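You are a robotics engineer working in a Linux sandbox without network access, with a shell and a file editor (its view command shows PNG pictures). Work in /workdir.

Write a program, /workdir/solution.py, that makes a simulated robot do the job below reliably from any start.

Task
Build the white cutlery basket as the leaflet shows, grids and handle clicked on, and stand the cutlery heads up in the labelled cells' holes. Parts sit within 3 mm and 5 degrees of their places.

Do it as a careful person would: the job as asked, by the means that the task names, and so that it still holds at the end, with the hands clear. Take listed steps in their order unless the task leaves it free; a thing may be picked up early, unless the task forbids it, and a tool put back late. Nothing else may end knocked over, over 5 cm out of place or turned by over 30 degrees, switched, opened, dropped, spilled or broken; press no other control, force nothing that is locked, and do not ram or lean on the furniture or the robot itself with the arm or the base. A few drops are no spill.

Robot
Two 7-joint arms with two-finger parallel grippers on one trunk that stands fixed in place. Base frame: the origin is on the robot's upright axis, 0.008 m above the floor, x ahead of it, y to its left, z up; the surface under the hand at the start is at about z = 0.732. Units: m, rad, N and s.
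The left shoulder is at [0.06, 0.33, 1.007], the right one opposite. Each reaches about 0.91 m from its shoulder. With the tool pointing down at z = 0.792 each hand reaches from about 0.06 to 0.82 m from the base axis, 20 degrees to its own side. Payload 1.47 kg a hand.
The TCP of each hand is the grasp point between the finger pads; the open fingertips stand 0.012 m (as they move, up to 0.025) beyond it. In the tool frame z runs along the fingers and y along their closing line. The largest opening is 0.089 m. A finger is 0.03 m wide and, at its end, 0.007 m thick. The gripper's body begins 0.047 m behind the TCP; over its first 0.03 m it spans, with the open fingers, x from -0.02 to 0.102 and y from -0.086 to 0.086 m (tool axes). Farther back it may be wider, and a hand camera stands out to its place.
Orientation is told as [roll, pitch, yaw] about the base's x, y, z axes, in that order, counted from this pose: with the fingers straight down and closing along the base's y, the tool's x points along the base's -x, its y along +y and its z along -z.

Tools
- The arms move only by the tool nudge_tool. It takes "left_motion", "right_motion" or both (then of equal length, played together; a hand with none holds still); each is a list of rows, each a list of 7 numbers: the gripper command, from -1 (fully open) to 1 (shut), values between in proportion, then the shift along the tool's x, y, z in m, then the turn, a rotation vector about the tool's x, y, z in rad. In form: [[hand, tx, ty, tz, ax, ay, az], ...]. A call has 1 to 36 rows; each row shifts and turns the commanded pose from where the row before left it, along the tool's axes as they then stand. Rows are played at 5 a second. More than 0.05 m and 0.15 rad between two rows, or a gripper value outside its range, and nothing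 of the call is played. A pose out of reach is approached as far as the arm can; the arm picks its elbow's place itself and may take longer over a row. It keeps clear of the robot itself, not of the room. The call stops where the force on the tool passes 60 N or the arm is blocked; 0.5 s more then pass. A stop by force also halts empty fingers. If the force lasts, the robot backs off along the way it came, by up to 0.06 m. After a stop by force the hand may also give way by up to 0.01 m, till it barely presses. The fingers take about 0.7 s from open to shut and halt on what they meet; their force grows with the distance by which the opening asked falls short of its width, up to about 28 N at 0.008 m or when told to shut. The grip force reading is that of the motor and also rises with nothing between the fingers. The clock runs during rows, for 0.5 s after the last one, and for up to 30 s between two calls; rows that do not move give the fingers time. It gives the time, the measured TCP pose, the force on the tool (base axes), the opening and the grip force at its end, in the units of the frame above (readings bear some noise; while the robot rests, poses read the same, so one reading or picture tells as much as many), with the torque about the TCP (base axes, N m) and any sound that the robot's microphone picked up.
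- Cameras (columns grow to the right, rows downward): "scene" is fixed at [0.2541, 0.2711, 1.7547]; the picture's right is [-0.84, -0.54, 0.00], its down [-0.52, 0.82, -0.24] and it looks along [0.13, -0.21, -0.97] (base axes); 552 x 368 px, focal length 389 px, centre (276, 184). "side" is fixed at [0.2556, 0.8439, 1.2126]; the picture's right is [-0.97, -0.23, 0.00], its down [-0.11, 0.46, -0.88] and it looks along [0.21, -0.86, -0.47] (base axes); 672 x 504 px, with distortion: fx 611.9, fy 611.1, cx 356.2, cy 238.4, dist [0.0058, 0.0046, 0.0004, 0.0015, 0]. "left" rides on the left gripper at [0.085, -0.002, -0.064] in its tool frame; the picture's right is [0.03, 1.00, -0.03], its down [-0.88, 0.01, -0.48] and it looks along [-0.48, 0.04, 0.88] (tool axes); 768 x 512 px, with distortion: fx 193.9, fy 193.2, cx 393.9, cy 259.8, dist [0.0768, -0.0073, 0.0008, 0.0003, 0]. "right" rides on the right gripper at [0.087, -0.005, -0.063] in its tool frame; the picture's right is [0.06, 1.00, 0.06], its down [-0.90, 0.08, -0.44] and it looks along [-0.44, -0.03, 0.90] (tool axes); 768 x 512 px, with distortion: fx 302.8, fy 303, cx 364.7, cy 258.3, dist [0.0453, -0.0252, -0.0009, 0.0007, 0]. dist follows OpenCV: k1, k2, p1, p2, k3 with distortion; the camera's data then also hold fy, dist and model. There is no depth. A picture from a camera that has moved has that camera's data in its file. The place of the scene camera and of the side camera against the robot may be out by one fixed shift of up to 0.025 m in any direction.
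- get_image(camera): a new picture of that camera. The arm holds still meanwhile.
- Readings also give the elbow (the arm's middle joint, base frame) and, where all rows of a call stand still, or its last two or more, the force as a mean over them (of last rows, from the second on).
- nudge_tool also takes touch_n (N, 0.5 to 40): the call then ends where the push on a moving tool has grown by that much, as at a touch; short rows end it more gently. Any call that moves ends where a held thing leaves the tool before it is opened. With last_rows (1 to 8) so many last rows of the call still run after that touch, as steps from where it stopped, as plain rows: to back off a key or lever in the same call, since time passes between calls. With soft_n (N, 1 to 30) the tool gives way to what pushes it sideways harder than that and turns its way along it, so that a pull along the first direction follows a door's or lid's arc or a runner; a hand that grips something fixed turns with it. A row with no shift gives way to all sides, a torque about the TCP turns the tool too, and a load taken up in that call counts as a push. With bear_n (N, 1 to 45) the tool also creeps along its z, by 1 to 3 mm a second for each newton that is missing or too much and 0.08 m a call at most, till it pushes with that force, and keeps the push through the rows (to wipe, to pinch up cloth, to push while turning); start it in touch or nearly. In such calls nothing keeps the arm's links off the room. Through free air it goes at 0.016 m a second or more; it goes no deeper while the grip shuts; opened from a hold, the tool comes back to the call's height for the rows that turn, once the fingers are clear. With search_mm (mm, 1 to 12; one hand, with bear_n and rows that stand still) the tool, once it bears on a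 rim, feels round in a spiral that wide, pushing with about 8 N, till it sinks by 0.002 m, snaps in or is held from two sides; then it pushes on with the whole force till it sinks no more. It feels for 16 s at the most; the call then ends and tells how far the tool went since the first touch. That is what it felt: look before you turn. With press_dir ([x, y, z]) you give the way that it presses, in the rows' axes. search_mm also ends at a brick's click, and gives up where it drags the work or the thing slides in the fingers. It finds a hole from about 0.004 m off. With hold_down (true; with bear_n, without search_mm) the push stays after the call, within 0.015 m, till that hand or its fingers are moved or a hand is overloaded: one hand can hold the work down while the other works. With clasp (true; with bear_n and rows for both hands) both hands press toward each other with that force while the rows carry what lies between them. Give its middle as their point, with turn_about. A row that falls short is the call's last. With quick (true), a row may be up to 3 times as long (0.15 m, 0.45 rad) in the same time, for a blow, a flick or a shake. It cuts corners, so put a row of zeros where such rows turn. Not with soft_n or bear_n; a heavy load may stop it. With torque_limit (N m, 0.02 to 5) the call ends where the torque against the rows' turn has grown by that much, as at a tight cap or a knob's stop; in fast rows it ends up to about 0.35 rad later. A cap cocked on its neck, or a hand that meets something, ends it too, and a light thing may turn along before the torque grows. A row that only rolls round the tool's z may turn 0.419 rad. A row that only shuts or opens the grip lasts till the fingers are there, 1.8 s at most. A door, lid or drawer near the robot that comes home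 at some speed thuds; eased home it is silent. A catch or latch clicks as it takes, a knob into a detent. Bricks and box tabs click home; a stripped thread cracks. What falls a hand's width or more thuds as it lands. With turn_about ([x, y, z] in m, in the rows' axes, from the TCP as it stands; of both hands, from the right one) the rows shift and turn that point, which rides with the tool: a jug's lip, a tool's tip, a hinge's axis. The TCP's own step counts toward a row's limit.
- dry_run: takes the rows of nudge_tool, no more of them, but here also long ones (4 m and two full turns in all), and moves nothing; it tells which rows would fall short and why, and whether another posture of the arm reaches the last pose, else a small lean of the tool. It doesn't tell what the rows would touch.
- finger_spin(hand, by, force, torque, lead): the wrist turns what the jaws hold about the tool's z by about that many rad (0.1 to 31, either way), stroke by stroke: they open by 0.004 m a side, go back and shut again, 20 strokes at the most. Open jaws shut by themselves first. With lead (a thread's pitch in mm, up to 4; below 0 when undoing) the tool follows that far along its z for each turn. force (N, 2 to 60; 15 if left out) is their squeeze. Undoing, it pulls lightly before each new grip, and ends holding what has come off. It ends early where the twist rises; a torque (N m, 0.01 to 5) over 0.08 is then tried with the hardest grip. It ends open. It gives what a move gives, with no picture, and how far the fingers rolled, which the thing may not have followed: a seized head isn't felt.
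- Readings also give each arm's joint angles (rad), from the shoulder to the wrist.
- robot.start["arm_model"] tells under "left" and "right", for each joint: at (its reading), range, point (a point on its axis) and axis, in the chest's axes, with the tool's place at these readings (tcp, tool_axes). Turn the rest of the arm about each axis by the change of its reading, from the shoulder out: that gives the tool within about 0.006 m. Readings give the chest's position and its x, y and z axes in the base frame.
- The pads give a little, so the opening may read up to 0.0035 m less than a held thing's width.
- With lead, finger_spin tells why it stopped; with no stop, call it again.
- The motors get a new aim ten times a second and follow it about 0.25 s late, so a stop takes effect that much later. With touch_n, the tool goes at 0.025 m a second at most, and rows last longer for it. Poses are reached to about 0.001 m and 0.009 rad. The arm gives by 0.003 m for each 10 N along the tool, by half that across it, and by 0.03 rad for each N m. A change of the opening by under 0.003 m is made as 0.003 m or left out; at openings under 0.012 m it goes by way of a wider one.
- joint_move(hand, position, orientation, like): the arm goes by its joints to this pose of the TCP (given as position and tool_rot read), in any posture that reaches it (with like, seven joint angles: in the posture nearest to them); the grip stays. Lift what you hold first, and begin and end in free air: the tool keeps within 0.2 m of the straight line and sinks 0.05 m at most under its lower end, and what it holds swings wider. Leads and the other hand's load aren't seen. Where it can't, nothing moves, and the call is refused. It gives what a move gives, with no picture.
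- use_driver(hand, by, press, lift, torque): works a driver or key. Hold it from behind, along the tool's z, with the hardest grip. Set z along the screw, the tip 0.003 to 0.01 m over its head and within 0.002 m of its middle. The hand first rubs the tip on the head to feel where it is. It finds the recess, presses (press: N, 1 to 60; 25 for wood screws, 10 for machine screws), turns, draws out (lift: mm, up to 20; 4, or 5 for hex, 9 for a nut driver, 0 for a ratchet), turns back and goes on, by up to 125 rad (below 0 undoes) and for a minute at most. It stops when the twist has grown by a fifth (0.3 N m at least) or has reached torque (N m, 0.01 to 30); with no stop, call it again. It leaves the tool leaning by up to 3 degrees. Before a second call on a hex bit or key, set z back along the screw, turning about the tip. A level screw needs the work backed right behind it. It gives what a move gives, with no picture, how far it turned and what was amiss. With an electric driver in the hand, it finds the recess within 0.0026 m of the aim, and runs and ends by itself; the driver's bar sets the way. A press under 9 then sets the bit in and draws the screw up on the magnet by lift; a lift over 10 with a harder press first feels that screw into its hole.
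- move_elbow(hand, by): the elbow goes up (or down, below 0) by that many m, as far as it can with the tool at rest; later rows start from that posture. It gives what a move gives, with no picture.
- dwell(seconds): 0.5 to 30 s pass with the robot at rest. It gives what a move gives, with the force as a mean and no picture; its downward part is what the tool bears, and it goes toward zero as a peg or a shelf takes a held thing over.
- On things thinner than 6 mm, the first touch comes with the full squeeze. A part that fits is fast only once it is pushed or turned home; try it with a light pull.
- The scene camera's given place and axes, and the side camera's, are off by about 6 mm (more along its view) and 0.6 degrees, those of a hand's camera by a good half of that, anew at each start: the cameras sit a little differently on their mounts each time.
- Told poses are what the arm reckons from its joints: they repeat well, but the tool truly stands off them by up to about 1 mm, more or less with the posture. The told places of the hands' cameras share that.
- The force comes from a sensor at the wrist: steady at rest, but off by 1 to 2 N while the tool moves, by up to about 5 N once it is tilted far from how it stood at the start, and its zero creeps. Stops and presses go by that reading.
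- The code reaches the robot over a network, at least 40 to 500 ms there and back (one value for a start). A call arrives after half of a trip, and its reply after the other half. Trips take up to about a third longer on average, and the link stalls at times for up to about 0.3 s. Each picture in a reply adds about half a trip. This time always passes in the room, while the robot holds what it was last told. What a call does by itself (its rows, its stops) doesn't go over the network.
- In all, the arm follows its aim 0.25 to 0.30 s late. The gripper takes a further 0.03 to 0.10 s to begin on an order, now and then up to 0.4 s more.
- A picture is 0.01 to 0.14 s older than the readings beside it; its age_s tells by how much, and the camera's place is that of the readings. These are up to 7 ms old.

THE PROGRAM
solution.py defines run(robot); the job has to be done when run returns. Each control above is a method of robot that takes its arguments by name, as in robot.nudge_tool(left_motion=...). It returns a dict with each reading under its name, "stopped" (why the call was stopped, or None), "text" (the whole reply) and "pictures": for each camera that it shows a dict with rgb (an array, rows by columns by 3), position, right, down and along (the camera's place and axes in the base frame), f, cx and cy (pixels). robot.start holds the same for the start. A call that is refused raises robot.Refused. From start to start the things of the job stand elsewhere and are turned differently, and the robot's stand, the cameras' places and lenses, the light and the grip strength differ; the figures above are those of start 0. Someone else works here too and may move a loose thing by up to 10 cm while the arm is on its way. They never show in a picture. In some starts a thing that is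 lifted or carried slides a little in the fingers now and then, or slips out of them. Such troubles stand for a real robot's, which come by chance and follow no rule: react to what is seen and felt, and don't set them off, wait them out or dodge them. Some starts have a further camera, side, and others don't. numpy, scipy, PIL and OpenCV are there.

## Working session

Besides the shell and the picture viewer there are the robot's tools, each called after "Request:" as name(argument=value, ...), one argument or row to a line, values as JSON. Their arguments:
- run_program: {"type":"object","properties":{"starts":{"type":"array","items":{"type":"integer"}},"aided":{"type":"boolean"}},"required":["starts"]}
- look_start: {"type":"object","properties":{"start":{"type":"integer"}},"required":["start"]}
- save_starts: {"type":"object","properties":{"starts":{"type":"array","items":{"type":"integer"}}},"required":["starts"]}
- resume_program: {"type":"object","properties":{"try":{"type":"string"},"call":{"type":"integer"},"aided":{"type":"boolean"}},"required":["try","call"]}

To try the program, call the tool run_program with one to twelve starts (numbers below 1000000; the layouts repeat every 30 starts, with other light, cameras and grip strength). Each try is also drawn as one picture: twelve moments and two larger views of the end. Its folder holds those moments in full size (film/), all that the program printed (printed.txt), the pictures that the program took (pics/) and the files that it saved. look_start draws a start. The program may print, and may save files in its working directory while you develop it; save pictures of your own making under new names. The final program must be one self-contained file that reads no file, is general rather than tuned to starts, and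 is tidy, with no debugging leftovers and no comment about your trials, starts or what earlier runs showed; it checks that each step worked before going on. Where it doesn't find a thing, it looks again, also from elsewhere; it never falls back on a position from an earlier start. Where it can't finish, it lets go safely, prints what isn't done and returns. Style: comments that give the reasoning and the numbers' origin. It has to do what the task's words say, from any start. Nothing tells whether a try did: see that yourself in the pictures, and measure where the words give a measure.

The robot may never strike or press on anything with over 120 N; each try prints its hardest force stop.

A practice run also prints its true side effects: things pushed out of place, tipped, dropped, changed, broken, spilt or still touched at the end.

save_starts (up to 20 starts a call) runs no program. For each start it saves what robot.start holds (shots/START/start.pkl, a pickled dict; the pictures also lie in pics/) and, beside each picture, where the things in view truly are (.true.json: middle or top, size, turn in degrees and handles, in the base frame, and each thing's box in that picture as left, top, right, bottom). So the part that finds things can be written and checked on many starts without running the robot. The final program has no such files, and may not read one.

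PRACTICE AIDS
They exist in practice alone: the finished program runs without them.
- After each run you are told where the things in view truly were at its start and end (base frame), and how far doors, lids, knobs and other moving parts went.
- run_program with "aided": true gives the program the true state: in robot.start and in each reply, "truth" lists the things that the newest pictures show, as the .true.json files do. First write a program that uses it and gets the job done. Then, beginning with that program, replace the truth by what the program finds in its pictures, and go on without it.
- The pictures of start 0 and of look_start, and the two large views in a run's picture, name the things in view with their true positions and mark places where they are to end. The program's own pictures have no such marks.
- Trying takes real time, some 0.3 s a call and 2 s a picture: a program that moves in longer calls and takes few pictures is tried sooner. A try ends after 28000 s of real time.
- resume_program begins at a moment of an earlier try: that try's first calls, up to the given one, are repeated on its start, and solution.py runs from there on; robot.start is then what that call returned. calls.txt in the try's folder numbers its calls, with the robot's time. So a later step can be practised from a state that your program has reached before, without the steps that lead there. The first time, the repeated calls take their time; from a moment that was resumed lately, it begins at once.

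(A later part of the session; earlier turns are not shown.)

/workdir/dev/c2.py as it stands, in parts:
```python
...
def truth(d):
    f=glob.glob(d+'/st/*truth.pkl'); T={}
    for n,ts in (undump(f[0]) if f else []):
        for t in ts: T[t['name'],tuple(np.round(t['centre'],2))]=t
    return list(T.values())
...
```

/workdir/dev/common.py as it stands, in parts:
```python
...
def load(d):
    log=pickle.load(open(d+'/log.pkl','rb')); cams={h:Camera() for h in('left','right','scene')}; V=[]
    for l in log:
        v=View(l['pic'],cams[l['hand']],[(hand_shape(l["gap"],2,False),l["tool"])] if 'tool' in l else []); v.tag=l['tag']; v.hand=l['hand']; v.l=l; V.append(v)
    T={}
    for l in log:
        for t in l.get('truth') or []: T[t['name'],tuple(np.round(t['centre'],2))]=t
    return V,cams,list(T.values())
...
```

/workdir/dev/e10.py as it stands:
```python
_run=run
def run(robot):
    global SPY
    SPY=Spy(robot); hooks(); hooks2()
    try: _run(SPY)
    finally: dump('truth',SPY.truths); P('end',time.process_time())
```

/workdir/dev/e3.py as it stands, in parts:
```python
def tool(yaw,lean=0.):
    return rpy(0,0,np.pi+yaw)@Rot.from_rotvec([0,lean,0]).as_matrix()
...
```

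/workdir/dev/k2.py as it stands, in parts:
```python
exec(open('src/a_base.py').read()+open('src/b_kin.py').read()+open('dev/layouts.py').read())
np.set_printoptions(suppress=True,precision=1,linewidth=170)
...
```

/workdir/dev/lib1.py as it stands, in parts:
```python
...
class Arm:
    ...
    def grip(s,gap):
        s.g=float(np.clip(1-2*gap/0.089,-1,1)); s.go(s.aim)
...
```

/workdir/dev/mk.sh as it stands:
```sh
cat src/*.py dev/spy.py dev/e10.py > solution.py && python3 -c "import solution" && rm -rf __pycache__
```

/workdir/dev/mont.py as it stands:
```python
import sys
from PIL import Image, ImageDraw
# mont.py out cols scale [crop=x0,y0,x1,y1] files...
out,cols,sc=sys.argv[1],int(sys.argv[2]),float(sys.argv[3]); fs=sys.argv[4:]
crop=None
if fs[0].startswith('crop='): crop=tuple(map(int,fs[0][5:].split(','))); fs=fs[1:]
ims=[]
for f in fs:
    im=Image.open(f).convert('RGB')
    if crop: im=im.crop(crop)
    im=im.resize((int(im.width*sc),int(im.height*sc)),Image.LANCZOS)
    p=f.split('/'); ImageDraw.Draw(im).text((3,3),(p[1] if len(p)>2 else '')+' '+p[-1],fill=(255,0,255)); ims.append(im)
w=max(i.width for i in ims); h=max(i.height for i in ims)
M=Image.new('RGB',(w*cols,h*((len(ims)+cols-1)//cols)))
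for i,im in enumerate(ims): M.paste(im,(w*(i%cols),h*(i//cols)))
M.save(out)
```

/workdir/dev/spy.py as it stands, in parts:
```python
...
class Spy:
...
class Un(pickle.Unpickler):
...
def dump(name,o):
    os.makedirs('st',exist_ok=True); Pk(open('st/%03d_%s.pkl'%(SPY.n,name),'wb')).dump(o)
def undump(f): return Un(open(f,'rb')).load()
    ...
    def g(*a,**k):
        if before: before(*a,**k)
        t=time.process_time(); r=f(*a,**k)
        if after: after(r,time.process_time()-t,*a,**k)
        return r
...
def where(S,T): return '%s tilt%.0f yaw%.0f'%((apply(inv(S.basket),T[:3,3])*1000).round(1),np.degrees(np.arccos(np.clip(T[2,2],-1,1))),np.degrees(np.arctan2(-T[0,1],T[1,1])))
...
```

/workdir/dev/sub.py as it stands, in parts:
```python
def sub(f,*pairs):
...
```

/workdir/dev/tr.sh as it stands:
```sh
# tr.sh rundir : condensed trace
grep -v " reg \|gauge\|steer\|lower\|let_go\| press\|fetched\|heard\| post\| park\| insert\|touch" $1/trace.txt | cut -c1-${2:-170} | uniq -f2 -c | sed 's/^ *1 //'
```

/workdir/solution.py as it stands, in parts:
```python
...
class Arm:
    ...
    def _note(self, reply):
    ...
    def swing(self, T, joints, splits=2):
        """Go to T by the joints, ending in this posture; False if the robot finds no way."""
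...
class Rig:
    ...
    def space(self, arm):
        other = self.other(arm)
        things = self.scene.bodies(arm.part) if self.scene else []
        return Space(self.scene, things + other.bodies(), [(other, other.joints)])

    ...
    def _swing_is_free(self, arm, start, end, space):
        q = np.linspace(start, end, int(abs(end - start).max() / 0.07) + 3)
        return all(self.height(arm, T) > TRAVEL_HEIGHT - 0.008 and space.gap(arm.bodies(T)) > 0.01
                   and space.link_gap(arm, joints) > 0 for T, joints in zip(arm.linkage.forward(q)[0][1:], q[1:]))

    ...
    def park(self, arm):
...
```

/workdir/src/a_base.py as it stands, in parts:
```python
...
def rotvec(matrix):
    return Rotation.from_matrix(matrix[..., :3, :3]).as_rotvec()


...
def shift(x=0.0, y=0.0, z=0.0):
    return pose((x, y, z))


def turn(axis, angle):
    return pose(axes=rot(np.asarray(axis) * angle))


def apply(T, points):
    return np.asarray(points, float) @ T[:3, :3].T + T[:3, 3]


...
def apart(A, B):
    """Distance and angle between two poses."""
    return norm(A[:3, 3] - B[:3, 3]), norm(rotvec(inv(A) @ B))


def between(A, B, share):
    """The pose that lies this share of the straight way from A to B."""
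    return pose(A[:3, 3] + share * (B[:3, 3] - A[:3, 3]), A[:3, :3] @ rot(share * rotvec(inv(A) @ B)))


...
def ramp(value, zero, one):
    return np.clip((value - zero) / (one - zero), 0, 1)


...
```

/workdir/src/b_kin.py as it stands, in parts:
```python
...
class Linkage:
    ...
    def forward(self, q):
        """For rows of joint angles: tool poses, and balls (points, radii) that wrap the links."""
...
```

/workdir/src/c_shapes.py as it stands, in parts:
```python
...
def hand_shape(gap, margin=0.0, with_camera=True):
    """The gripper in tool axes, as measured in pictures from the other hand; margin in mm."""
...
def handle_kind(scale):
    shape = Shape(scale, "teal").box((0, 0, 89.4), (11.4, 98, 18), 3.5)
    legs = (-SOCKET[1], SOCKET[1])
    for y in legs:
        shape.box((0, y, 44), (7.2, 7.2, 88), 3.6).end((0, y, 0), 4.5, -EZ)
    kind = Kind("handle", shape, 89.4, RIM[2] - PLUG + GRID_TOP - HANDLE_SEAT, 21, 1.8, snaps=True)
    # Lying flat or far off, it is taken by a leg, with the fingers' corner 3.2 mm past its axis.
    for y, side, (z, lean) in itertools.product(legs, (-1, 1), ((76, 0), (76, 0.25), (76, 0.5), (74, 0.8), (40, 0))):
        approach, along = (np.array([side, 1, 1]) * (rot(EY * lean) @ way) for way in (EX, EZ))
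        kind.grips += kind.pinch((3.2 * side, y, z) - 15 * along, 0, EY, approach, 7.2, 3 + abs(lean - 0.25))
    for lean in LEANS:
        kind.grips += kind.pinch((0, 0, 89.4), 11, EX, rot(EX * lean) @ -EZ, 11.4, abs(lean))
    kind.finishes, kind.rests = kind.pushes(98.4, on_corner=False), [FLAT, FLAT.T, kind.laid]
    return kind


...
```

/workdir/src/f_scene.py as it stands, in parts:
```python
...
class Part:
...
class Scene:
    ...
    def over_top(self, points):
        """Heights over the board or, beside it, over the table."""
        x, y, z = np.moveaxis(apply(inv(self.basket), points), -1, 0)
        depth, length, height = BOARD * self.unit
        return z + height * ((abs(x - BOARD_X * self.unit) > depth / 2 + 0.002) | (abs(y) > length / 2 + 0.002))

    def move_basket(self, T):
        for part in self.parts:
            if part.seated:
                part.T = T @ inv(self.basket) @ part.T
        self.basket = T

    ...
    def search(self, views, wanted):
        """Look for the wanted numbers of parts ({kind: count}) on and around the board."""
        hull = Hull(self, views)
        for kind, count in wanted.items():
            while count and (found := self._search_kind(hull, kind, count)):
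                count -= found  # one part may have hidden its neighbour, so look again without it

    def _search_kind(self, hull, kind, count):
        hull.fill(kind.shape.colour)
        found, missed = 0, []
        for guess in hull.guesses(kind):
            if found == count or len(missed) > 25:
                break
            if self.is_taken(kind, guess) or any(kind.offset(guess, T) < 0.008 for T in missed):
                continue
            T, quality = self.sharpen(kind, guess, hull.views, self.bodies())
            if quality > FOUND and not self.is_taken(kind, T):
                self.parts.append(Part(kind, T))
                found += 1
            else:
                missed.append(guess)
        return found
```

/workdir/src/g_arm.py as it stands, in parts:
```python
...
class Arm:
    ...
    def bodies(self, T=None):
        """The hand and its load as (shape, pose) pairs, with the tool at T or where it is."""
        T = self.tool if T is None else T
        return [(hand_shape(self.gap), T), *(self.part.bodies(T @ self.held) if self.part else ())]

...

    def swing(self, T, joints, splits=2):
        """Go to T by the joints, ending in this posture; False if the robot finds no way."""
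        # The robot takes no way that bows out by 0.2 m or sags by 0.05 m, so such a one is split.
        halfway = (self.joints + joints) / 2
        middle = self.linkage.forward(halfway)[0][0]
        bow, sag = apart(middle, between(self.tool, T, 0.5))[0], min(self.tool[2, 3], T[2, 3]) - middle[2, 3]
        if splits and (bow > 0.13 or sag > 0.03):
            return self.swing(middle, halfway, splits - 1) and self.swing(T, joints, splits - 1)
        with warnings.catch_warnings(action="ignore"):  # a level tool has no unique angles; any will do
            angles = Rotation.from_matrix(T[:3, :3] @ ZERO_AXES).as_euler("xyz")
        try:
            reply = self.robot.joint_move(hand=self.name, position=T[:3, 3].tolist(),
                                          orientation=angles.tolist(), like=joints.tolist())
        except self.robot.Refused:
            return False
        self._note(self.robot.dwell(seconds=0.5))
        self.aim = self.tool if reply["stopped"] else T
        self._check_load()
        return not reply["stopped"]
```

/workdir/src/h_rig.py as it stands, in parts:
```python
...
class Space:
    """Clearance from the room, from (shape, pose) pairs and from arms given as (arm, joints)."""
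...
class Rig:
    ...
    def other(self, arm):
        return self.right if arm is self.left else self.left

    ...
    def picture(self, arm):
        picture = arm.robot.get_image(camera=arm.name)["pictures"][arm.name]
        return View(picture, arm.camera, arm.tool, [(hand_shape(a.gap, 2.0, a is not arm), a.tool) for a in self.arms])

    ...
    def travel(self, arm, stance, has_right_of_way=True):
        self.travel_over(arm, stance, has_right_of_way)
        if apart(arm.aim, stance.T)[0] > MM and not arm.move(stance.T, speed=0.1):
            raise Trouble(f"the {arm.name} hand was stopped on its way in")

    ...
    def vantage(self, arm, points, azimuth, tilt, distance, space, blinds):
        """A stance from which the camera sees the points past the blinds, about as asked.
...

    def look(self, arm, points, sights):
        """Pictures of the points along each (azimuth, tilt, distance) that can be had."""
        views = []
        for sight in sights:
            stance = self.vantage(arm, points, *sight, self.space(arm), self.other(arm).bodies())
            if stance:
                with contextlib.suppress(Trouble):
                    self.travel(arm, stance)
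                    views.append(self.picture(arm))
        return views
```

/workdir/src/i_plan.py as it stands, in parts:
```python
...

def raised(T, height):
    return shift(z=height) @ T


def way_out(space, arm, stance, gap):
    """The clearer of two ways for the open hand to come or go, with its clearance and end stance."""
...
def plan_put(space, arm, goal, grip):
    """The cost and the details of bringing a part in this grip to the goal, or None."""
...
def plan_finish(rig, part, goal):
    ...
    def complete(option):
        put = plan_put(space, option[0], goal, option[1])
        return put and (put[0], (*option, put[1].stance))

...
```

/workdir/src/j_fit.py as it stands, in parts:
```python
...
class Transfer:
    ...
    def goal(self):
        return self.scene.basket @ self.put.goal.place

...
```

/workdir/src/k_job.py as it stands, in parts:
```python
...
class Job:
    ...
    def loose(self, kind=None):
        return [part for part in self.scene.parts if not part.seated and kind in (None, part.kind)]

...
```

```bash
cd /workdir && cat > /tmp/t.py <<'E'
exec(open('dev/c2.py').read())
j=undump('runs/024_start13/st/235_job.pkl'); arm=j.rig.left
q0=np.array([ 0.39,0.49,0.01,1.48,-0.94,1.05,-1.48]); q1=np.array([0.37,0.84,-0.05,0.93,0.9,1.23,1.6])
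for a,b,ok in ((0,1,0),(0,.5,0),(0,.375,1),(.375,.77,0),(.375,.69,1),(.69,1,1)):
    q=q0+np.linspace(a,b,21)[:,None]*(q1-q0); Ts=arm.linkage.forward(q)[0]; A,B=Ts[0],Ts[-1]
    up=Ts[:,2,:3]
    print(a,b,ok,'bow %.3f ang %.3f'%tuple(np.max([apart(T,between(A,B,i/20)) for i,T in enumerate(Ts)],0)),'sag %.3f'%(min(A[2,3],B[2,3])-Ts[:,2,3].min()),'tilt from start',np.degrees(np.arccos((up@up[0]).clip(-1,1)))[::5], 'dq',abs(q[-1]-q[0]).max().round(2))
E
python3 /tmp/t.py
```

```text
0 1 0 bow 0.071 ang 3.071 sag 0.066 tilt from start [ 0.   39.82 55.72 39.5   0.48] dq 3.08
0 0.5 0 bow 0.019 ang 0.160 sag 0.000 tilt from start [ 0.   22.   39.82 51.64 55.72] dq 1.54
0 0.375 1 bow 0.011 ang 0.084 sag 0.000 tilt from start [ 0.   16.83 31.54 43.41 51.64] dq 1.16
0.375 0.77 0 bow 0.012 ang 0.105 sag 0.006 tilt from start [ 0.   12.13 22.97 32.25 39.84] dq 1.22
0.375 0.69 1 bow 0.008 ang 0.064 sag 0.007 tilt from start [ 0.    9.77 18.76 26.81 33.83] dq 0.97
0.69 1 1 bow 0.008 ang 0.068 sag 0.000 tilt from start [ 0.   10.78 22.14 33.9  45.89] dq 0.95
```

```bash
cd /workdir && cat > dev/e12.py <<'E'
def run(robot):
    global SPY
    SPY=Spy(robot)
    j=undump('/workdir/runs/024_start13/st/235_job.pkl'); rig=j.rig; arm=rig.left
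    for a in rig.arms: a._note(robot.start); a.aim=a.tool
    arm.asked_gap=0; rig.park(rig.right)
    sp=rig.space(arm); o=[]; R=np.random.default_rng(1)
    while len(o)<120:
        q0=arm.joints; q=q0+(R.normal([0.4,0.3,0,1.5,0,1.1,0],[.3,.3,.3,.4,.9,.4,1.5])-q0)*R.uniform(.4,1)
        if abs(q[6])>2.8 or not rig._swing_is_free(arm,q0,q,sp): continue
        Ts=arm.linkage.forward(np.linspace(q0,q,9))[0]
        if Ts[:,2,3].min()<1.0: continue
        r=arm.swing(Ts[-1],q,0); o.append((q0,q,r,arm.joints,arm.gap))
    pickle.dump(o,open('o.pkl','wb')); print(sum(x[2] for x in o))
E
cat src/*.py dev/spy.py dev/e12.py > solution.py
```

```text
(no output)
```

Request:
resume_program(
  try="024_start13",
  call=252,
)

```text
start 13: the program ran to its end; ended at 867 s after 242 calls; force stops 0; side effects: none; picture: runs/026_start13/film.png
truly, at the start (base frame, m): grey divider middle [0.636, 0.145, 0.791], turned -93.0 degrees; grey divider middle [0.634, 0.102, 0.791], turned -93.0 degrees; blue fork middle [0.606, -0.232, 0.77], turned -93.0 degrees; blue fork middle [0.601, -0.339, 0.77], turned -93.0 degrees; red spoon middle [0.598, -0.375, 0.77], turned -93.0 degrees; red spoon middle [0.603, -0.268, 0.77], turned -93.0 degrees; yellow teaspoon middle [0.587, -0.303, 0.77], turned -93.0 degrees; yellow teaspoon middle [0.582, -0.41, 0.77], turned -93.0 degrees; teal grid middle [0.51, 0.146, 0.762], turned 139.0 degrees; teal grid middle [0.651, 0.328, 0.753], turned 167.0 degrees; teal grid middle [0.642, 0.232, 0.762], turned 116.0 degrees; teal handle middle [0.734, 0.206, 0.802], turned 45.0 degrees; white cutlery basket middle [0.671, -0.07, 0.793], turned -93.0 degrees; cutlery basket board middle [0.626, -0.068, 0.758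], turned -93.0 degrees
truly, at the end (base frame, m): grey divider middle [0.662, -0.112, 0.795], turned -93.0 degrees; grey divider middle [0.666, -0.028, 0.795], turned -93.0 degrees; blue fork middle [0.606, -0.232, 0.77], turned -93.0 degrees; blue fork middle [0.601, -0.339, 0.77], turned -93.0 degrees; red spoon middle [0.598, -0.375, 0.77], turned -93.0 degrees; red spoon middle [0.603, -0.268, 0.77], turned -93.0 degrees; yellow teaspoon middle [0.587, -0.303, 0.77], turned -93.0 degrees; yellow teaspoon middle [0.582, -0.41, 0.77], turned -93.0 degrees; teal grid middle [0.66, -0.153, 0.836], turned -93.0 degrees; teal grid middle [0.668, 0.014, 0.836], turned 87.0 degrees; teal grid middle [0.664, -0.07, 0.836], turned 87.0 degrees; teal handle middle [0.629, 0.141, 0.771], turned 21.0 degrees; white cutlery basket middle [0.671, -0.07, 0.793], turned -93.0 degrees; cutlery basket board middle [0.626, -0.068, 0.758], turned -93.0 degrees
119
```

```bash
cd /workdir && cat > /tmp/t.py <<'E'
exec(open('dev/c2.py').read())
j=undump('runs/024_start13/st/235_job.pkl'); arm=j.rig.left; F=[]
for q0,q1,ok,qe,gap in pickle.load(open('runs/026_start13/o.pkl','rb')):
    q=np.linspace(q0,q1,21); Ts=arm.linkage.forward(q)[0]; A,B=Ts[0],Ts[-1]
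    up=Ts[:,2,:3]; t=np.arccos((up@up[0]).clip(-1,1)); tz=np.arccos(-Ts[:,2,2]); az=np.arccos((Ts[:,:3,2]@A[:3,2]).clip(-1,1))
    F.append([ok,*np.max([apart(T,between(A,B,i/20)) for i,T in enumerate(Ts)],0),min(A[2,3],B[2,3])-Ts[:,2,3].min(),t.max(),t.max()-t[-1],tz.max()-max(tz[0],tz[-1]),abs(q1-q0).max(),apart(A,B)[0],abs(qe-q1).max()*ok,gap*1000])
F=np.array(F); np.set_printoptions(precision=3)
print('ok bow ang sag tilt over tzover dq dist'); 
for k in (1,0): print(k,(F[:,0]==k).sum()); print(np.percentile(F[F[:,0]==k],[0,50,100],axis=0))
G=F[(F[:,0]==0)&(F[:,1]<.2)&(F[:,3]<.05)]; print(G[:14])
E
python3 /tmp/t.py; grep REFUSED runs/026_start13/trace.txt | cut -d' ' -f3- | sort | uniq -c
```

```text
ok bow ang sag tilt over tzover dq dist
1 119
[[ 1.     0.001  0.004  0.     0.078  0.     0.     0.246  0.019  0.003  0.   ]
 [ 1.     0.023  0.087  0.     0.973  0.     0.     1.07   0.262  0.036  0.   ]
 [ 1.     0.236  3.118  0.109  2.644  0.56   0.003  3.676  0.898  0.231 11.2  ]]
0 1
[[0.    0.016 0.229 0.    0.776 0.    0.    2.937 0.277 0.    0.   ]
 [0.    0.016 0.229 0.    0.776 0.    0.    2.937 0.277 0.    0.   ]
 [0.    0.016 0.229 0.    0.776 0.    0.    2.937 0.277 0.    0.   ]]
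[[0.    0.016 0.229 0.    0.776 0.    0.    2.937 0.277 0.    0.   ]]
```

```bash
cd /workdir; bash dev/tr.sh runs/024_start21 200 | sed -n '7,16p'; grep -A3 "fetched" runs/024_start21/trace.txt | tail -4 | cut -c1-200; bash dev/tr.sh runs/024_start25 190 | sed -n '8,80p' | grep -v " finish"
```

```text
117 204s PLAN grid left cost 0.0 at [-15.  393.8  -9.7] tilt6 yaw87 open 79.21 to [ 0.  83.9 74.5] tilt0 yaw-5 h 0.0 cpu 0.11
131 233s !! nudge_tool {'stopped': 'stopped in row 4 (left hand): the held thing left the tool; the commanded pose is now the measured one'}
131 233s TROUBLE the grid left the left hand teal 89:59; teal 76:121/89:169/93:195;
148 258s search 4 {'grid': 1} -> 12 cpu 1.58
148 258s PLAN grid left cost 0.0 at [-179.2   77.8   -0.4] tilt0 yaw179 open 79.21 to [ 0.  83.9 74.5] tilt0 yaw175 h 0.0 cpu 0.32
184 322s locate grid [0.1 0.3 0.1] [-0.2 -0.6  0.1] 86:166/87:116 ('true', 0, 0) cpu 0.2
184 322s  finish left 0.0 0 cpu 0.02
198 346s push_home grid True
200 346s locate grid [-0.2  0.3 -0.5] [ 0.2 -0.   0. ] 88:134/92:89 ('true', 0, 0) cpu 0.23
200 346s PLAN grid left cost 0.0 at [-149.4  -33.3   -0.6] tilt0 yaw-5 open 79.21 to [ 0.   0.  74.5] tilt0 yaw175 h 0.0 cpu 0.33
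213 373s fetched gap 51.3/51.2 t 86:107 [ 0.9  0.1 -0.1]; b 62:21 ; r 60:17 ; y 36:17 ; t 91:169 [-0.6  0.1 -0.2]; b 78:18 ; r  ; y  ; t 96:195 [-0.1 -0.  -0.1];
219 383s  reg 92:191/80:140 [ 0.04  0.38 -0.07] [ 0.  -0.2  0.1] [-0.   0.2 -0. ]
219 383s gauge [-0.08  1.16 25.65] r[-0.6  0.   0.1] F[-0.3  0.1  0.4] gap51.3 slid [ 0.6 -0.   0.2] [ 0.1 -0.4 -0.1] 83:161/84:80 1 cpu 0.18
220 384s  steer [ 0.03  0.1  15.35] r[-0.1  0.   0.1] F[0.1 0.  0.3] gap51.3 
173 366s locate grid [-0.1 -0.2  0.1] [-0.1  0.6 -0.1] 84:149/95:139 ('true', 0, 0) cpu 0.23
173 366s PLAN none 1 cpu 0.46
      2 173 366s PLAN none 1 cpu 0.44
173 366s PLAN none 1 cpu 0.43
173 366s PLAN none 1 cpu 0.69
173 366s PLAN handle left cost 3.0 at [ 45.6 270.   -0.3] tilt0 yaw-17 open 35.39 to [-66.4   0.    5.9] tilt90 yaw174 h 0.0 cpu 0.37
183 393s TROUBLE the handle is no longer where it was teal 87:35; teal 89:110/94:209/20:197;
206 440s search 4 {'handle': 1} -> 11 cpu 3.0
206 440s PLAN grid left cost 0.94 at [-10.  294.   -0.1] tilt0 yaw-12 open 80.99 to [ -0.  -86.8  77.1] tilt0 yaw174 h 0.0 cpu 1.22
240 521s locate grid [ 0.1 -0.3 -0.6] [-0.7 -1.  -0.2] 91:152/93:147 ('true', 0, -1) cpu 0.25
253 544s search 4 {'handle': 1} -> 11 cpu 2.84
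265 570s search 4 {'handle': 1} -> 12 cpu 1.97
      2 265 570s PLAN none 1 cpu 0.19
265 570s PLAN none 1 cpu 0.18
265 570s PLAN none 1 cpu 0.19
265 570s TROUBLE there is no way to take the handle teal 90:78/82:82; teal 66:78/58:82;
281 601s search 4 {'handle': 1} -> 11 cpu 3.47
295 631s search 4 {'handle': 1} -> 11 cpu 3.08
307 656s search 4 {'handle': 1} -> 11 cpu 3.13
321 685s search 4 {'handle': 1} -> 11 cpu 3.51
333 710s search 4 {'handle': 1} -> 12 cpu 1.91
333 710s PLAN handle left cost 3.0 at [-207.8  157.5    6.3] tilt90 yaw-21 open 17.39 to [33.7 -0.  47. ] tilt0 yaw-6 h 0.0 cpu 0.89
365 782s locate handle [-0.2  0.1  0.9] [ 0.1  0.1 -0.1] 88:153/93:108 ('true', 0, 0) cpu 0.44
365 782s PLAN fork right cost 0.12 at [-148.5 -172.1   17.7] tilt90 yaw174 open 27.5 to [  0.  107.9   3.8] tilt0 yaw173 h 42.0 cpu 2.11
396 859s locate fork [-0.1 -0.7 -0.9] [0.4 0.3 1.6] 83:64/87:59 ('true', 0, -2) cpu 0.96
407 885s locate fork [-0.  -1.3 -1. ] [ 0.3  0.2 -0. ] 88:70/85:59 ('true', 0, 1) cpu 0.95
407 885s PLAN fork right cost 0.0 at [-145.7 -284.1   17.6] tilt90 yaw174 open 27.5 to [ 0.  65.6  3.8] tilt0 yaw173 h 42.0 cpu 1.37
435 951s locate fork [ 0.8  1.6 -0.8] [-0.  -0.5 -1.4] 77:64/84:71 ('true', 0, 1) cpu 0.95
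445 971s locate fork [ 0.1  1.7 -0.7] [ 0.   0.6 -0.2] 72:28/84:71 ('true', 0, 0) cpu 0.95
445 971s PLAN spoon right cost 0.0 at [-145.9 -320.8   17.5] tilt90 yaw174 open 27.5 to [ 0.  21.2  3.8] tilt0 yaw173 h 42.0 cpu 1.4
476 1041s locate spoon [-0.1  0.9 -0.9] [ 0.  -0.7  1.6] 73:66/85:77 ('true', 0, 4) cpu 1.17
487 1066s locate spoon [ 0.3  1.2 -1.8] [ 0.4 -1.6  3.6] 82:64/73:71 ('true', 0, 3) cpu 1.2
487 1066s PLAN spoon right cost 0.2 at [-148.8 -209.1   17.1] tilt90 yaw174 open 27.5 to [  0.  -21.2   3.8] tilt0 yaw174 h 42.0 cpu 1.35
515 1132s locate spoon [ 0.5  0.  -0.1] [-0.1 -0.9 13.2] 67:67/74:30 ('true', 0, 14) cpu 1.26
526 1156s locate spoon [ 1.1  0.7 -1.3] [ 1.3 -1.1 15.6] 84:66/79:68 ('true', 0, 14) cpu 1.2
537 1182s locate spoon [ 0.4  0.3 -4.2] [5.6 1.7 0.8] 73:66/40:39 ('true', 0, 0) cpu 1.27
548 1209s locate spoon [-0.6  0.5 -1.3] [-5.5 -1.7  1.7] 72:65/73:70 ('true', 6, 0) cpu 1.16
556 1231s PLAN teaspoon right cost 0.12 at [-148.9 -246.6   17.1] tilt90 yaw174 open 39.5 to [  0.  -65.6   3.8] tilt0 yaw174 h 42.0 cpu 2.27
583 1288s locate teaspoon [ 0.6 -1.  -1.5] [0.1 1.3 1.2] 77:42/85:53 ('true', 1, 7) cpu 1.11
595 1314s locate teaspoon [ 0.5  0.3 -1.9] [ 4.2 -1.8  2.6] 79:41/64:38 ('true', 1, 0) cpu 1.09
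606 1341s locate teaspoon [-0.3 -0.3 -2.7] [-4.5 -1.4  2.3] 81:39/43:29 ('true', 6, 0) cpu 1.09
616 1366s locate teaspoon [ 0.1  0.3 -1.9] [ 5.  -2.1  2.4] 80:41/69:39 ('true', 0, -1) cpu 1.13
624 1388s PLAN teaspoon right cost 0.2 at [-148.5 -358.2   17.3] tilt90 yaw174 open 39.5 to [  -0.  -107.9    3.8] tilt0 yaw174 h 42.0 cpu 2.16
654 1452s locate teaspoon [ 1.   0.6 -1. ] [ -1.   -2.  -12.3] 75:35/74:53 ('true', 1, -13) cpu 1.1
668 1482s locate teaspoon [ 0.3  0.3 -3.7] [ 7.9  2.4 -6.1] 73:34/60:36 ('true', 0, 0) cpu 1.02
678 1504s locate teaspoon [ 0.2  0.  -2.3] [-7.3 -2.5  3.2] 77:32/62:41 ('true', 8, -1) cpu 1.05
688 1526s locate teaspoon [ 0.3  0.9 -2.1] [ 3.6 -2.2  3.1] 84:33/61:39 ('true', 0, 0) cpu 1.08
700 1557s end 137.95
```

```bash
cd /workdir && awk '$1>=173 && $1<=200 || $1>=515 && $1<=526' runs/024_start25/trace.txt | grep -v " reg \|PLAN none" | cut -c1-260; awk '$1>=125 && $1<=135 || $1>=175 && $1<=198 || $1>=230 && $1<=250' runs/024_start21/trace.txt | grep -v " reg " | cut -c1-300; ls runs/024_start25/im | tr '\n' ' ' | cut -c500-900; python3 dev/mont.py v/a.png 3 0.55 runs/024_start25/im/{179,181,183}_left.png runs/024_start21/im/12[4-9]_left.png
```

```text
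173 366s locate grid [-0.1 -0.2  0.1] [-0.1  0.6 -0.1] 84:149/95:139 ('true', 0, 0) cpu 0.23
173 366s PLAN handle left cost 3.0 at [ 45.6 270.   -0.3] tilt0 yaw-17 open 35.39 to [-66.4   0.    5.9] tilt90 yaw174 h 0.0 cpu 0.37
177 382s  post True [-263.  152.  161.] cpu 0.26
183 393s TROUBLE the handle is no longer where it was teal 87:35; teal 89:110/94:209/20:197;
197 419s  park right
515 1132s locate spoon [ 0.5  0.  -0.1] [-0.1 -0.9 13.2] 67:67/74:30 ('true', 0, 14) cpu 1.26
515 1132s  finish right 0.52 45.19 cpu 0.13
526 1156s locate spoon [ 1.1  0.7 -1.3] [ 1.3 -1.1 15.6] 84:66/79:68 ('true', 0, 14) cpu 1.2
526 1156s  finish right 0.52 45.19 cpu 0.2
130 232s fetched gap 51.3/51.2 t 78:120 [0.3 0.9 0.1]; t 88:107 ; t 89:169 [-0.4 -0.3  0.4]; t 89:59 ; t 93:195 [-0.1 -0.4 -0. ];
131 233s !! nudge_tool {'stopped': 'stopped in row 4 (left hand): the held thing left the tool; the commanded pose is now the measured one'}
131 233s TROUBLE the grid left the left hand teal 89:59; teal 76:121/89:169/93:195;
179 316s  press 3.5[-1.  1.  7.] 3.4[-0.  0. 10.] 3.4[-1.  0. 13.] 3.3[-2.  1. 17.] 3.1[-2.  1. 20.] 2.8[-1.  1. 24.] 0.9[-1.  1. 25.] -0.3[-1.  1. 24.] 0.2[0. 0. 1.]
182 322s  let_go [-0.6   0.45 -2.82] r[0.  1.  0.2] F[-0.1  0.1  0.4] gap61.2 
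182 322s  insert [-0.6   0.45 -2.82] r[0.  1.  0.2] F[-0.1  0.1  0.4] gap61.2 False
184 322s locate grid [0.1 0.3 0.1] [-0.2 -0.6  0.1] 86:166/87:116 ('true', 0, 0) cpu 0.2
184 322s  finish left 0.0 0 cpu 0.02
196 343s !! nudge_tool {'heard': 'snap'}
197 345s  press 5.9[-1.  1.  5.] 5.8[-2.  0.  9.] 5.7[-3.  1. 12.] 5.6[-3.  1. 16.] 5.5[-3.  1. 19.] 5.4[-6.  2. 24.] 5.0[-3.  1. 25.] 4.4[-4.  2. 26.]* 4.8[-0.  0.  2.]*
198 346s push_home grid True
230 403s  press 3.6[-2.  2.  7.] 3.5[-2.  2. 10.] 3.3[-2.  2. 14.] 3.0[-2.  2. 18.] 2.8[-3.  3. 22.] 1.7[-5.  4. 24.]* 1.9[-0.  0.  1.]*
233 409s  let_go [-0.09 -0.07 -1.14] r[0.3 0.7 0.1] F[-0.1  0.   0.7] gap61.6 
233 409s  insert [-0.09 -0.07 -1.14] r[0.3 0.7 0.1] F[-0.1  0.   0.7] gap61.6 True
235 409s locate grid [ 0.  -0.1 -0.8] [-0.2  0.4 -0. ] 91:167/80:102 ('true', 0, 0) cpu 0.22
235 409s PLAN none 1 cpu 0.41
235 409s PLAN none 1 cpu 0.4
235 409s PLAN none 1 cpu 0.42
235 409s PLAN none 1 cpu 0.41
235 409s TROUBLE there is no way to take the grid teal 91:167/80:102; teal 84:162/82:99;
247 427s search 4 {'grid': 1} -> 12 cpu 1.82
247 427s PLAN none 1 cpu 0.44
247 427s PLAN none 1 cpu 0.43
247 427s PLAN none 1 cpu 0.42
247 427s PLAN none 1 cpu 0.43
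247 427s TROUBLE there is no way to take the grid teal 85:100/91:96/75:119/74:125; teal 85:100/91:96/75:119/74:125;
left.png 152_left.png 154_left.png 161_left.png 162_right.png 172_left.png 173_right.png 179_left.png 181_left.png 183_left.png 191_left.png 194_left.png 197_left.png 206_left.png 217_left.png 219_left.png 221_left.png 228_left.png 229_right.png 239_left.png 240_right.png 244_left.png 247_left.png 250_left.png 253_left.png 256_right.png 259_right.png 262_right.png 265_right.png 270_left.png 273_lef
```

View /workdir/v/a.png

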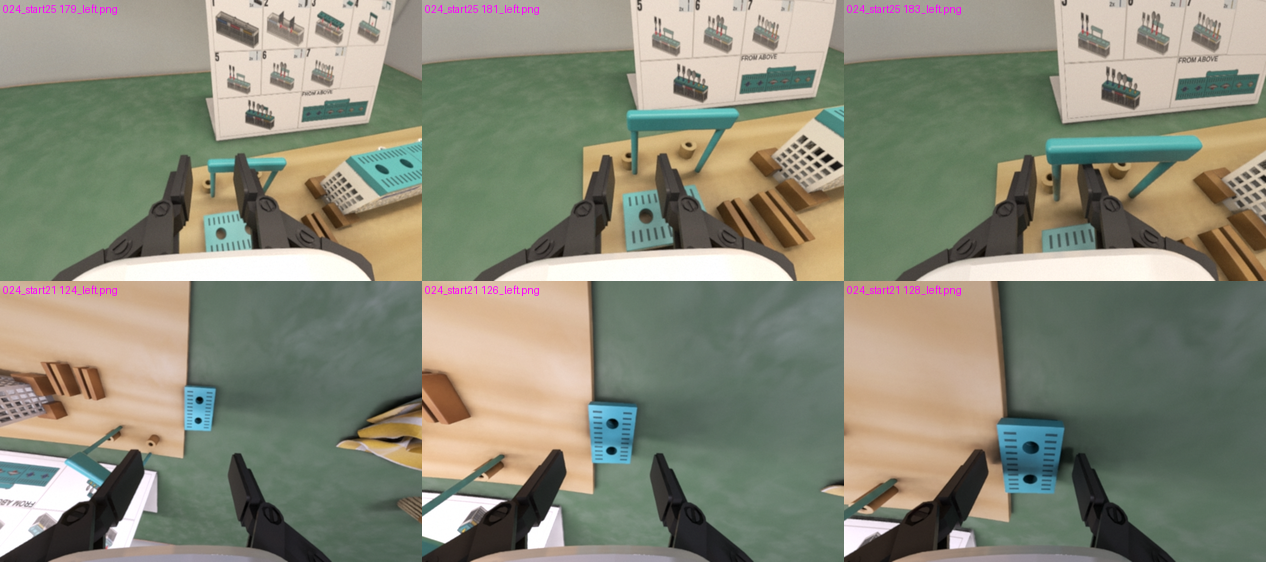

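```bash
cd /workdir && cat > /tmp/t.py <<'E'
exec(open('dev/c2.py').read())
T=undump(glob.glob('runs/024_start25/st/*truth.pkl')[0]); last=None
for n,ts in T:
    for t in ts:
        if 'handle' in t['name'] and (t['centre'],t.get('tilt'))!=last and n<340: last=(t['centre'],t.get('tilt')); print(n,last,t['yaw'])
E
python3 /tmp/t.py; python3 dev/mont.py v/a.png 3 0.55 runs/024_start25/im/{183,191,194}_left.png
```

```text
1 ([0.781, 0.301, 0.804], 0) 73.0
182 ([0.778, 0.303, 0.804], 4) 73.0
183 ([0.778, 0.303, 0.804], 3) 73.0
184 ([0.766, 0.314, 0.807], 4) 90.0
185 ([0.761, 0.322, 0.881], 21) 82.0
186 ([0.565, 0.198, 0.758], 89) 69.0
```

View /workdir/v/a.png

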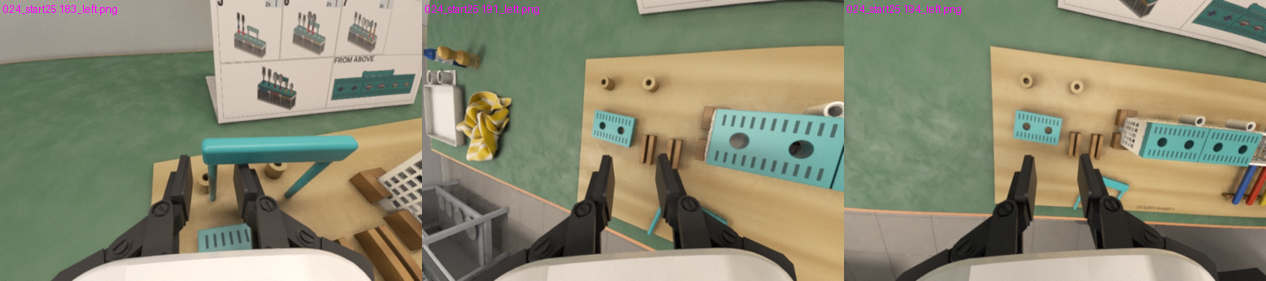

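```bash
cd /workdir && cat > /tmp/t.py <<'E'
exec(open('dev/c2.py').read())
for f in sorted(glob.glob('runs/024_start21/st/*job.pkl'))[-7:-3]:
    j=undump(f); S=j.scene
    if not j.loose(S.kinds[1]):
        S,v,w=undump(sorted(x for x in glob.glob('runs/024_start21/st/*search.pkl') if x>f)[1]); S.search(v,w)
    p=[p for p in S.parts if p.kind.name=='grid' and not p.seated][0]; sp=Space(S,S.bodies(p))
    print(where(S,p.T),np.degrees(rotvec(p.T)),'low %.1f'%(1000*S.over_top(apply(p.T,p.kind.shape.skin)).min()),[round(1000*sp.gap([(hand_shape(g.width),p.T@g.T)]),1) for g in p.kind.grips if g.cost==3])
for n in (265,333):
    S,v,w=undump(f'runs/024_start25/st/{n}_search.pkl'); S.search(v,w); p=S.parts[-1]; sp=Space(S,S.bodies(p))
    print(where(S,p.T),p.T[2,:3],'low %.1f'%(1000*S.over_top(apply(p.T,p.kind.shape.skin)).min()),[round(1000*sp.gap([(hand_shape(g.width),p.T@g.T)]),1) for g in p.kind.grips if g.cost==3])
E
python3 /tmp/t.py | sed 's/np.float64//g'
```

```text
[-20.5 399.5 -13.2] tilt1 yaw86 [ 0.28 -0.68 85.6 ] low -2.1 [(-1.1), (-1.1)]
[-20.5 399.5 -13.2] tilt1 yaw86 [ 0.28 -0.68 85.6 ] low -2.1 [(-1.1), (-1.1)]
[-20.5 399.4 -12.9] tilt1 yaw86 [ 0.26 -0.54 85.6 ] low -1.7 [(-0.7), (-0.7)]
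[-20.4 399.5 -13.1] tilt1 yaw86 [ 0.13 -0.58 85.61] low -2.0 [(-0.9), (-0.9)]
[-208.9  159.6    1.9] tilt89 yaw160 [1.   0.01 0.02] low -2.9 [(-0.4), (-0.4), (-313.2), (-313.2), (-3.2), (0.2), (-312.5), (-312.5)]
[-207.8  157.5    6.3] tilt90 yaw-21 [-1.    0.   -0.01] low -0.2 [(-310.4), (-310.4), (2.6), (-4.6), (-310.4), (-310.4), (2.6), (2.6)]
```

```bash
cd /workdir && cat > dev/th.py <<'E'
# th.py run name from to : truth history
exec(open('dev/c2.py').read())
T=undump(glob.glob(f'runs/{sys.argv[1]}*/st/*truth.pkl')[0]); seen={}
for n,ts in T:
    for t in ts:
        k=(t['name'],tuple(np.round(np.array(t['centre'])/0.03))); v=(t['centre'],t.get('tilt'),t['yaw'])
        if sys.argv[2] in t['name'] and seen.get(k)!=v:
            seen[k]=v
            if int(sys.argv[3])<=n<=int(sys.argv[4]): print(n,t['name'].split()[-1],*v)
E
python3 dev/th.py 024_start25 'red spoon' 508 548; python3 dev/mont.py v/a.png 4 0.42 runs/024_start25/im/{514_left,515_right,525_left,526_right}.png
```

```text
Traceback (most recent call last):
  File "/workdir/dev/th.py", line 6, in <module>
    k=(t['name'],tuple(np.round(np.array(t['centre'])/0.03))); v=(t['centre'],t.get('tilt'),t['yaw'])
                                                                                            ~^^^^^^^
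KeyError: 'yaw'
```

View /workdir/v/a.png

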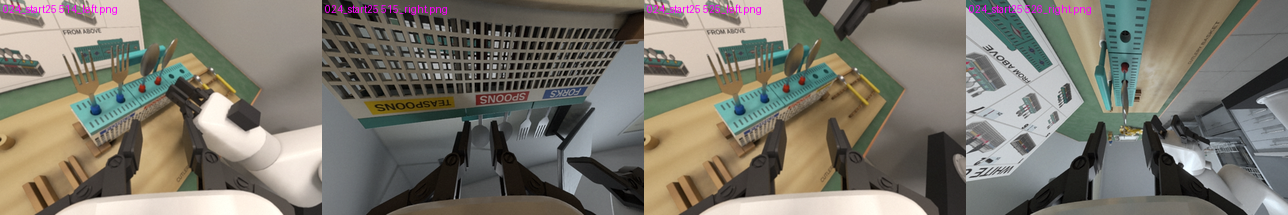

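```bash
cd /workdir && sed -i "s/t\['yaw'\])/t.get('yaw'))/" dev/th.py; python3 dev/th.py 024_start25 'red spoon' 508 548; sed -n '516,537p' runs/024_start25/calls.txt | awk '{printf "%s:%s:%s ",$1,$2,$4}'
```

```text
508 spoon [0.704, 0.017, 0.943] 1 -76.0
509 spoon [0.704, 0.017, 0.922] 1 -76.0
510 spoon [0.704, 0.017, 0.891] 1 -77.0
512 spoon [0.705, 0.016, 0.85] 0 -82.0
532 spoon [0.709, 0.059, 0.85] 0 -99.0
532 spoon [0.704, 0.017, 0.852] 0 -97.0
534 spoon [0.712, 0.059, 0.85] 2 -99.0
534 spoon [0.707, 0.016, 0.85] 2 -96.0
535 spoon [0.709, 0.059, 0.85] 0 -98.0
535 spoon [0.705, 0.016, 0.85] 0 -96.0
543 spoon [0.709, 0.059, 0.85] 0 -97.0
543 spoon [0.703, 0.017, 0.851] 0 -97.0
544 spoon [0.709, 0.059, 0.85] 1 -96.0
544 spoon [0.703, 0.019, 0.851] 6 -96.0
545 spoon [0.712, 0.059, 0.85] 2 -96.0
545 spoon [0.708, 0.018, 0.85] 6 -96.0
546 spoon [0.708, 0.06, 0.85] 2 -96.0
546 spoon [0.703, 0.019, 0.85] 6 -96.0
516:1137.5:nudge_tool 517:1140.3:joint_move 518:1141.8:dwell 519:1144.6:joint_move 520:1146.1:dwell 521:1148.1:nudge_tool 522:1150.2:nudge_tool 523:1153.8:nudge_tool 524:1156.5:nudge_tool 525:1157.0:get_image 526:1157.7:get_image 527:1161.4:nudge_tool 528:1166.1:joint_move 529:1167.6:dwell 530:1169.2:nudge_tool 531:1172.9:nudge_tool 532:1175.1:nudge_tool 533:1176.7:nudge_tool 534:1179.0:nudge_tool 535:1181.6:nudge_tool 536:1182.1:get_image 537:1182.9:get_image 
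```

```bash
cd /workdir && cat > /tmp/p.py <<'E'
from sub import sub
sub('src/g_arm.py',
('    def swing(','        with warnings'),
'''    def swing(self, T, joints, splits=3):
        """Go to T by the joints, ending in this posture; False if the robot finds no way.

        The robot leaves a way that bows out by 0.2 m or sags by 0.05 m for one of its own, and with
        a load it refuses long ones. Such ways are taken in halves.
        """
        halfway = (self.joints + joints) / 2
        middle = self.linkage.forward(halfway)[0][0]
        bow, sag = apart(middle, between(self.tool, T, 0.5))[0], min(self.tool[2, 3], T[2, 3]) - middle[2, 3]
        if not splits or bow < 0.13 and sag < 0.03:
            with contextlib.suppress(self.robot.Refused):
                return self._joint_move(T, joints)
        return splits > 0 and self.swing(middle, halfway, splits - 1) and self.swing(T, joints, splits - 1)

    def _joint_move(self, T, joints):
''',
('        try:\n            reply = self.robot.joint_move','        self._note(self.robot.dwell'),
'''        reply = self.robot.joint_move(hand=self.name, position=T[:3, 3].tolist(),
                                      orientation=angles.tolist(), like=joints.tolist())
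''')
sub('src/c_shapes.py','((76, 0), (76, 0.25), (76, 0.5), (74, 0.8), (40, 0))','((73, 0), (72, 0.25), (71, 0.5), (68, 0.8), (40, 0))')
sub('src/f_scene.py',
'''    def move_basket(''','''    def settled(self, kind, T):
        """Heights are what the cameras tell worst, and nothing lies deeper than the top."""
        return raised(T, max(0, -self.over_top(apply(T, kind.shape.skin)).min()))

    def move_basket(''',
'self.parts.append(Part(kind, T))','self.parts.append(Part(kind, self.settled(kind, T)))')
sub('src/i_plan.py','''def raised(T, height):
    return shift(z=height) @ T


''','',
'''        put = plan_put(space, option[0], goal, option[1])
        return put and (put[0], (*option, put[1].stance))''',
'''        arm, grip = option
        put = plan_put(space, arm, goal, grip)
        clearance = space.gap([(hand_shape(grip.width), rig.scene.basket @ goal.place @ grip.T)])
        return put and (put[0] + 3 * ramp(clearance, 0.005, 0.001), (arm, grip, put[1].stance))''')
sub('src/a_base.py','def turn(axis','''def raised(T, height):
    return shift(z=height) @ T


def turn(axis''')
sub('src/h_rig.py',
('    def look(',None),
'''    def face(self, arm, points, sight):
        """Turn the camera on the points from about this (azimuth, tilt, distance); False if it can't be."""
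        stance = self.vantage(arm, points, *sight, self.space(arm), self.other(arm).bodies())
        with contextlib.suppress(Trouble):
            if stance:
                self.travel(arm, stance)
                return True
        return False

    def look(self, arm, points, sights):
        return [self.picture(arm) for sight in sights if self.face(arm, points, sight)]
''')
E
PYTHONPATH=dev python3 /tmp/p.py; grep -n "over_top" src/*.py | cut -c1-140
```

```text
src/f_scene.py:70:                    + 0.2 * ramp(abs(self.scene.over_top(corners).min(1)), 0.015, 0))
src/f_scene.py:117:    def over_top(self, points):
src/f_scene.py:125:        return raised(T, max(0, -self.over_top(apply(T, kind.shape.skin)).min()))
src/f_scene.py:225:        return np.any([*inside, self.over_top(core) < -2 * MM], axis=0).mean() > 0.2
src/h_rig.py:42:        return np.minimum(self.scene.over_top(points), np.minimum(y + 0.63, leaflet))
```

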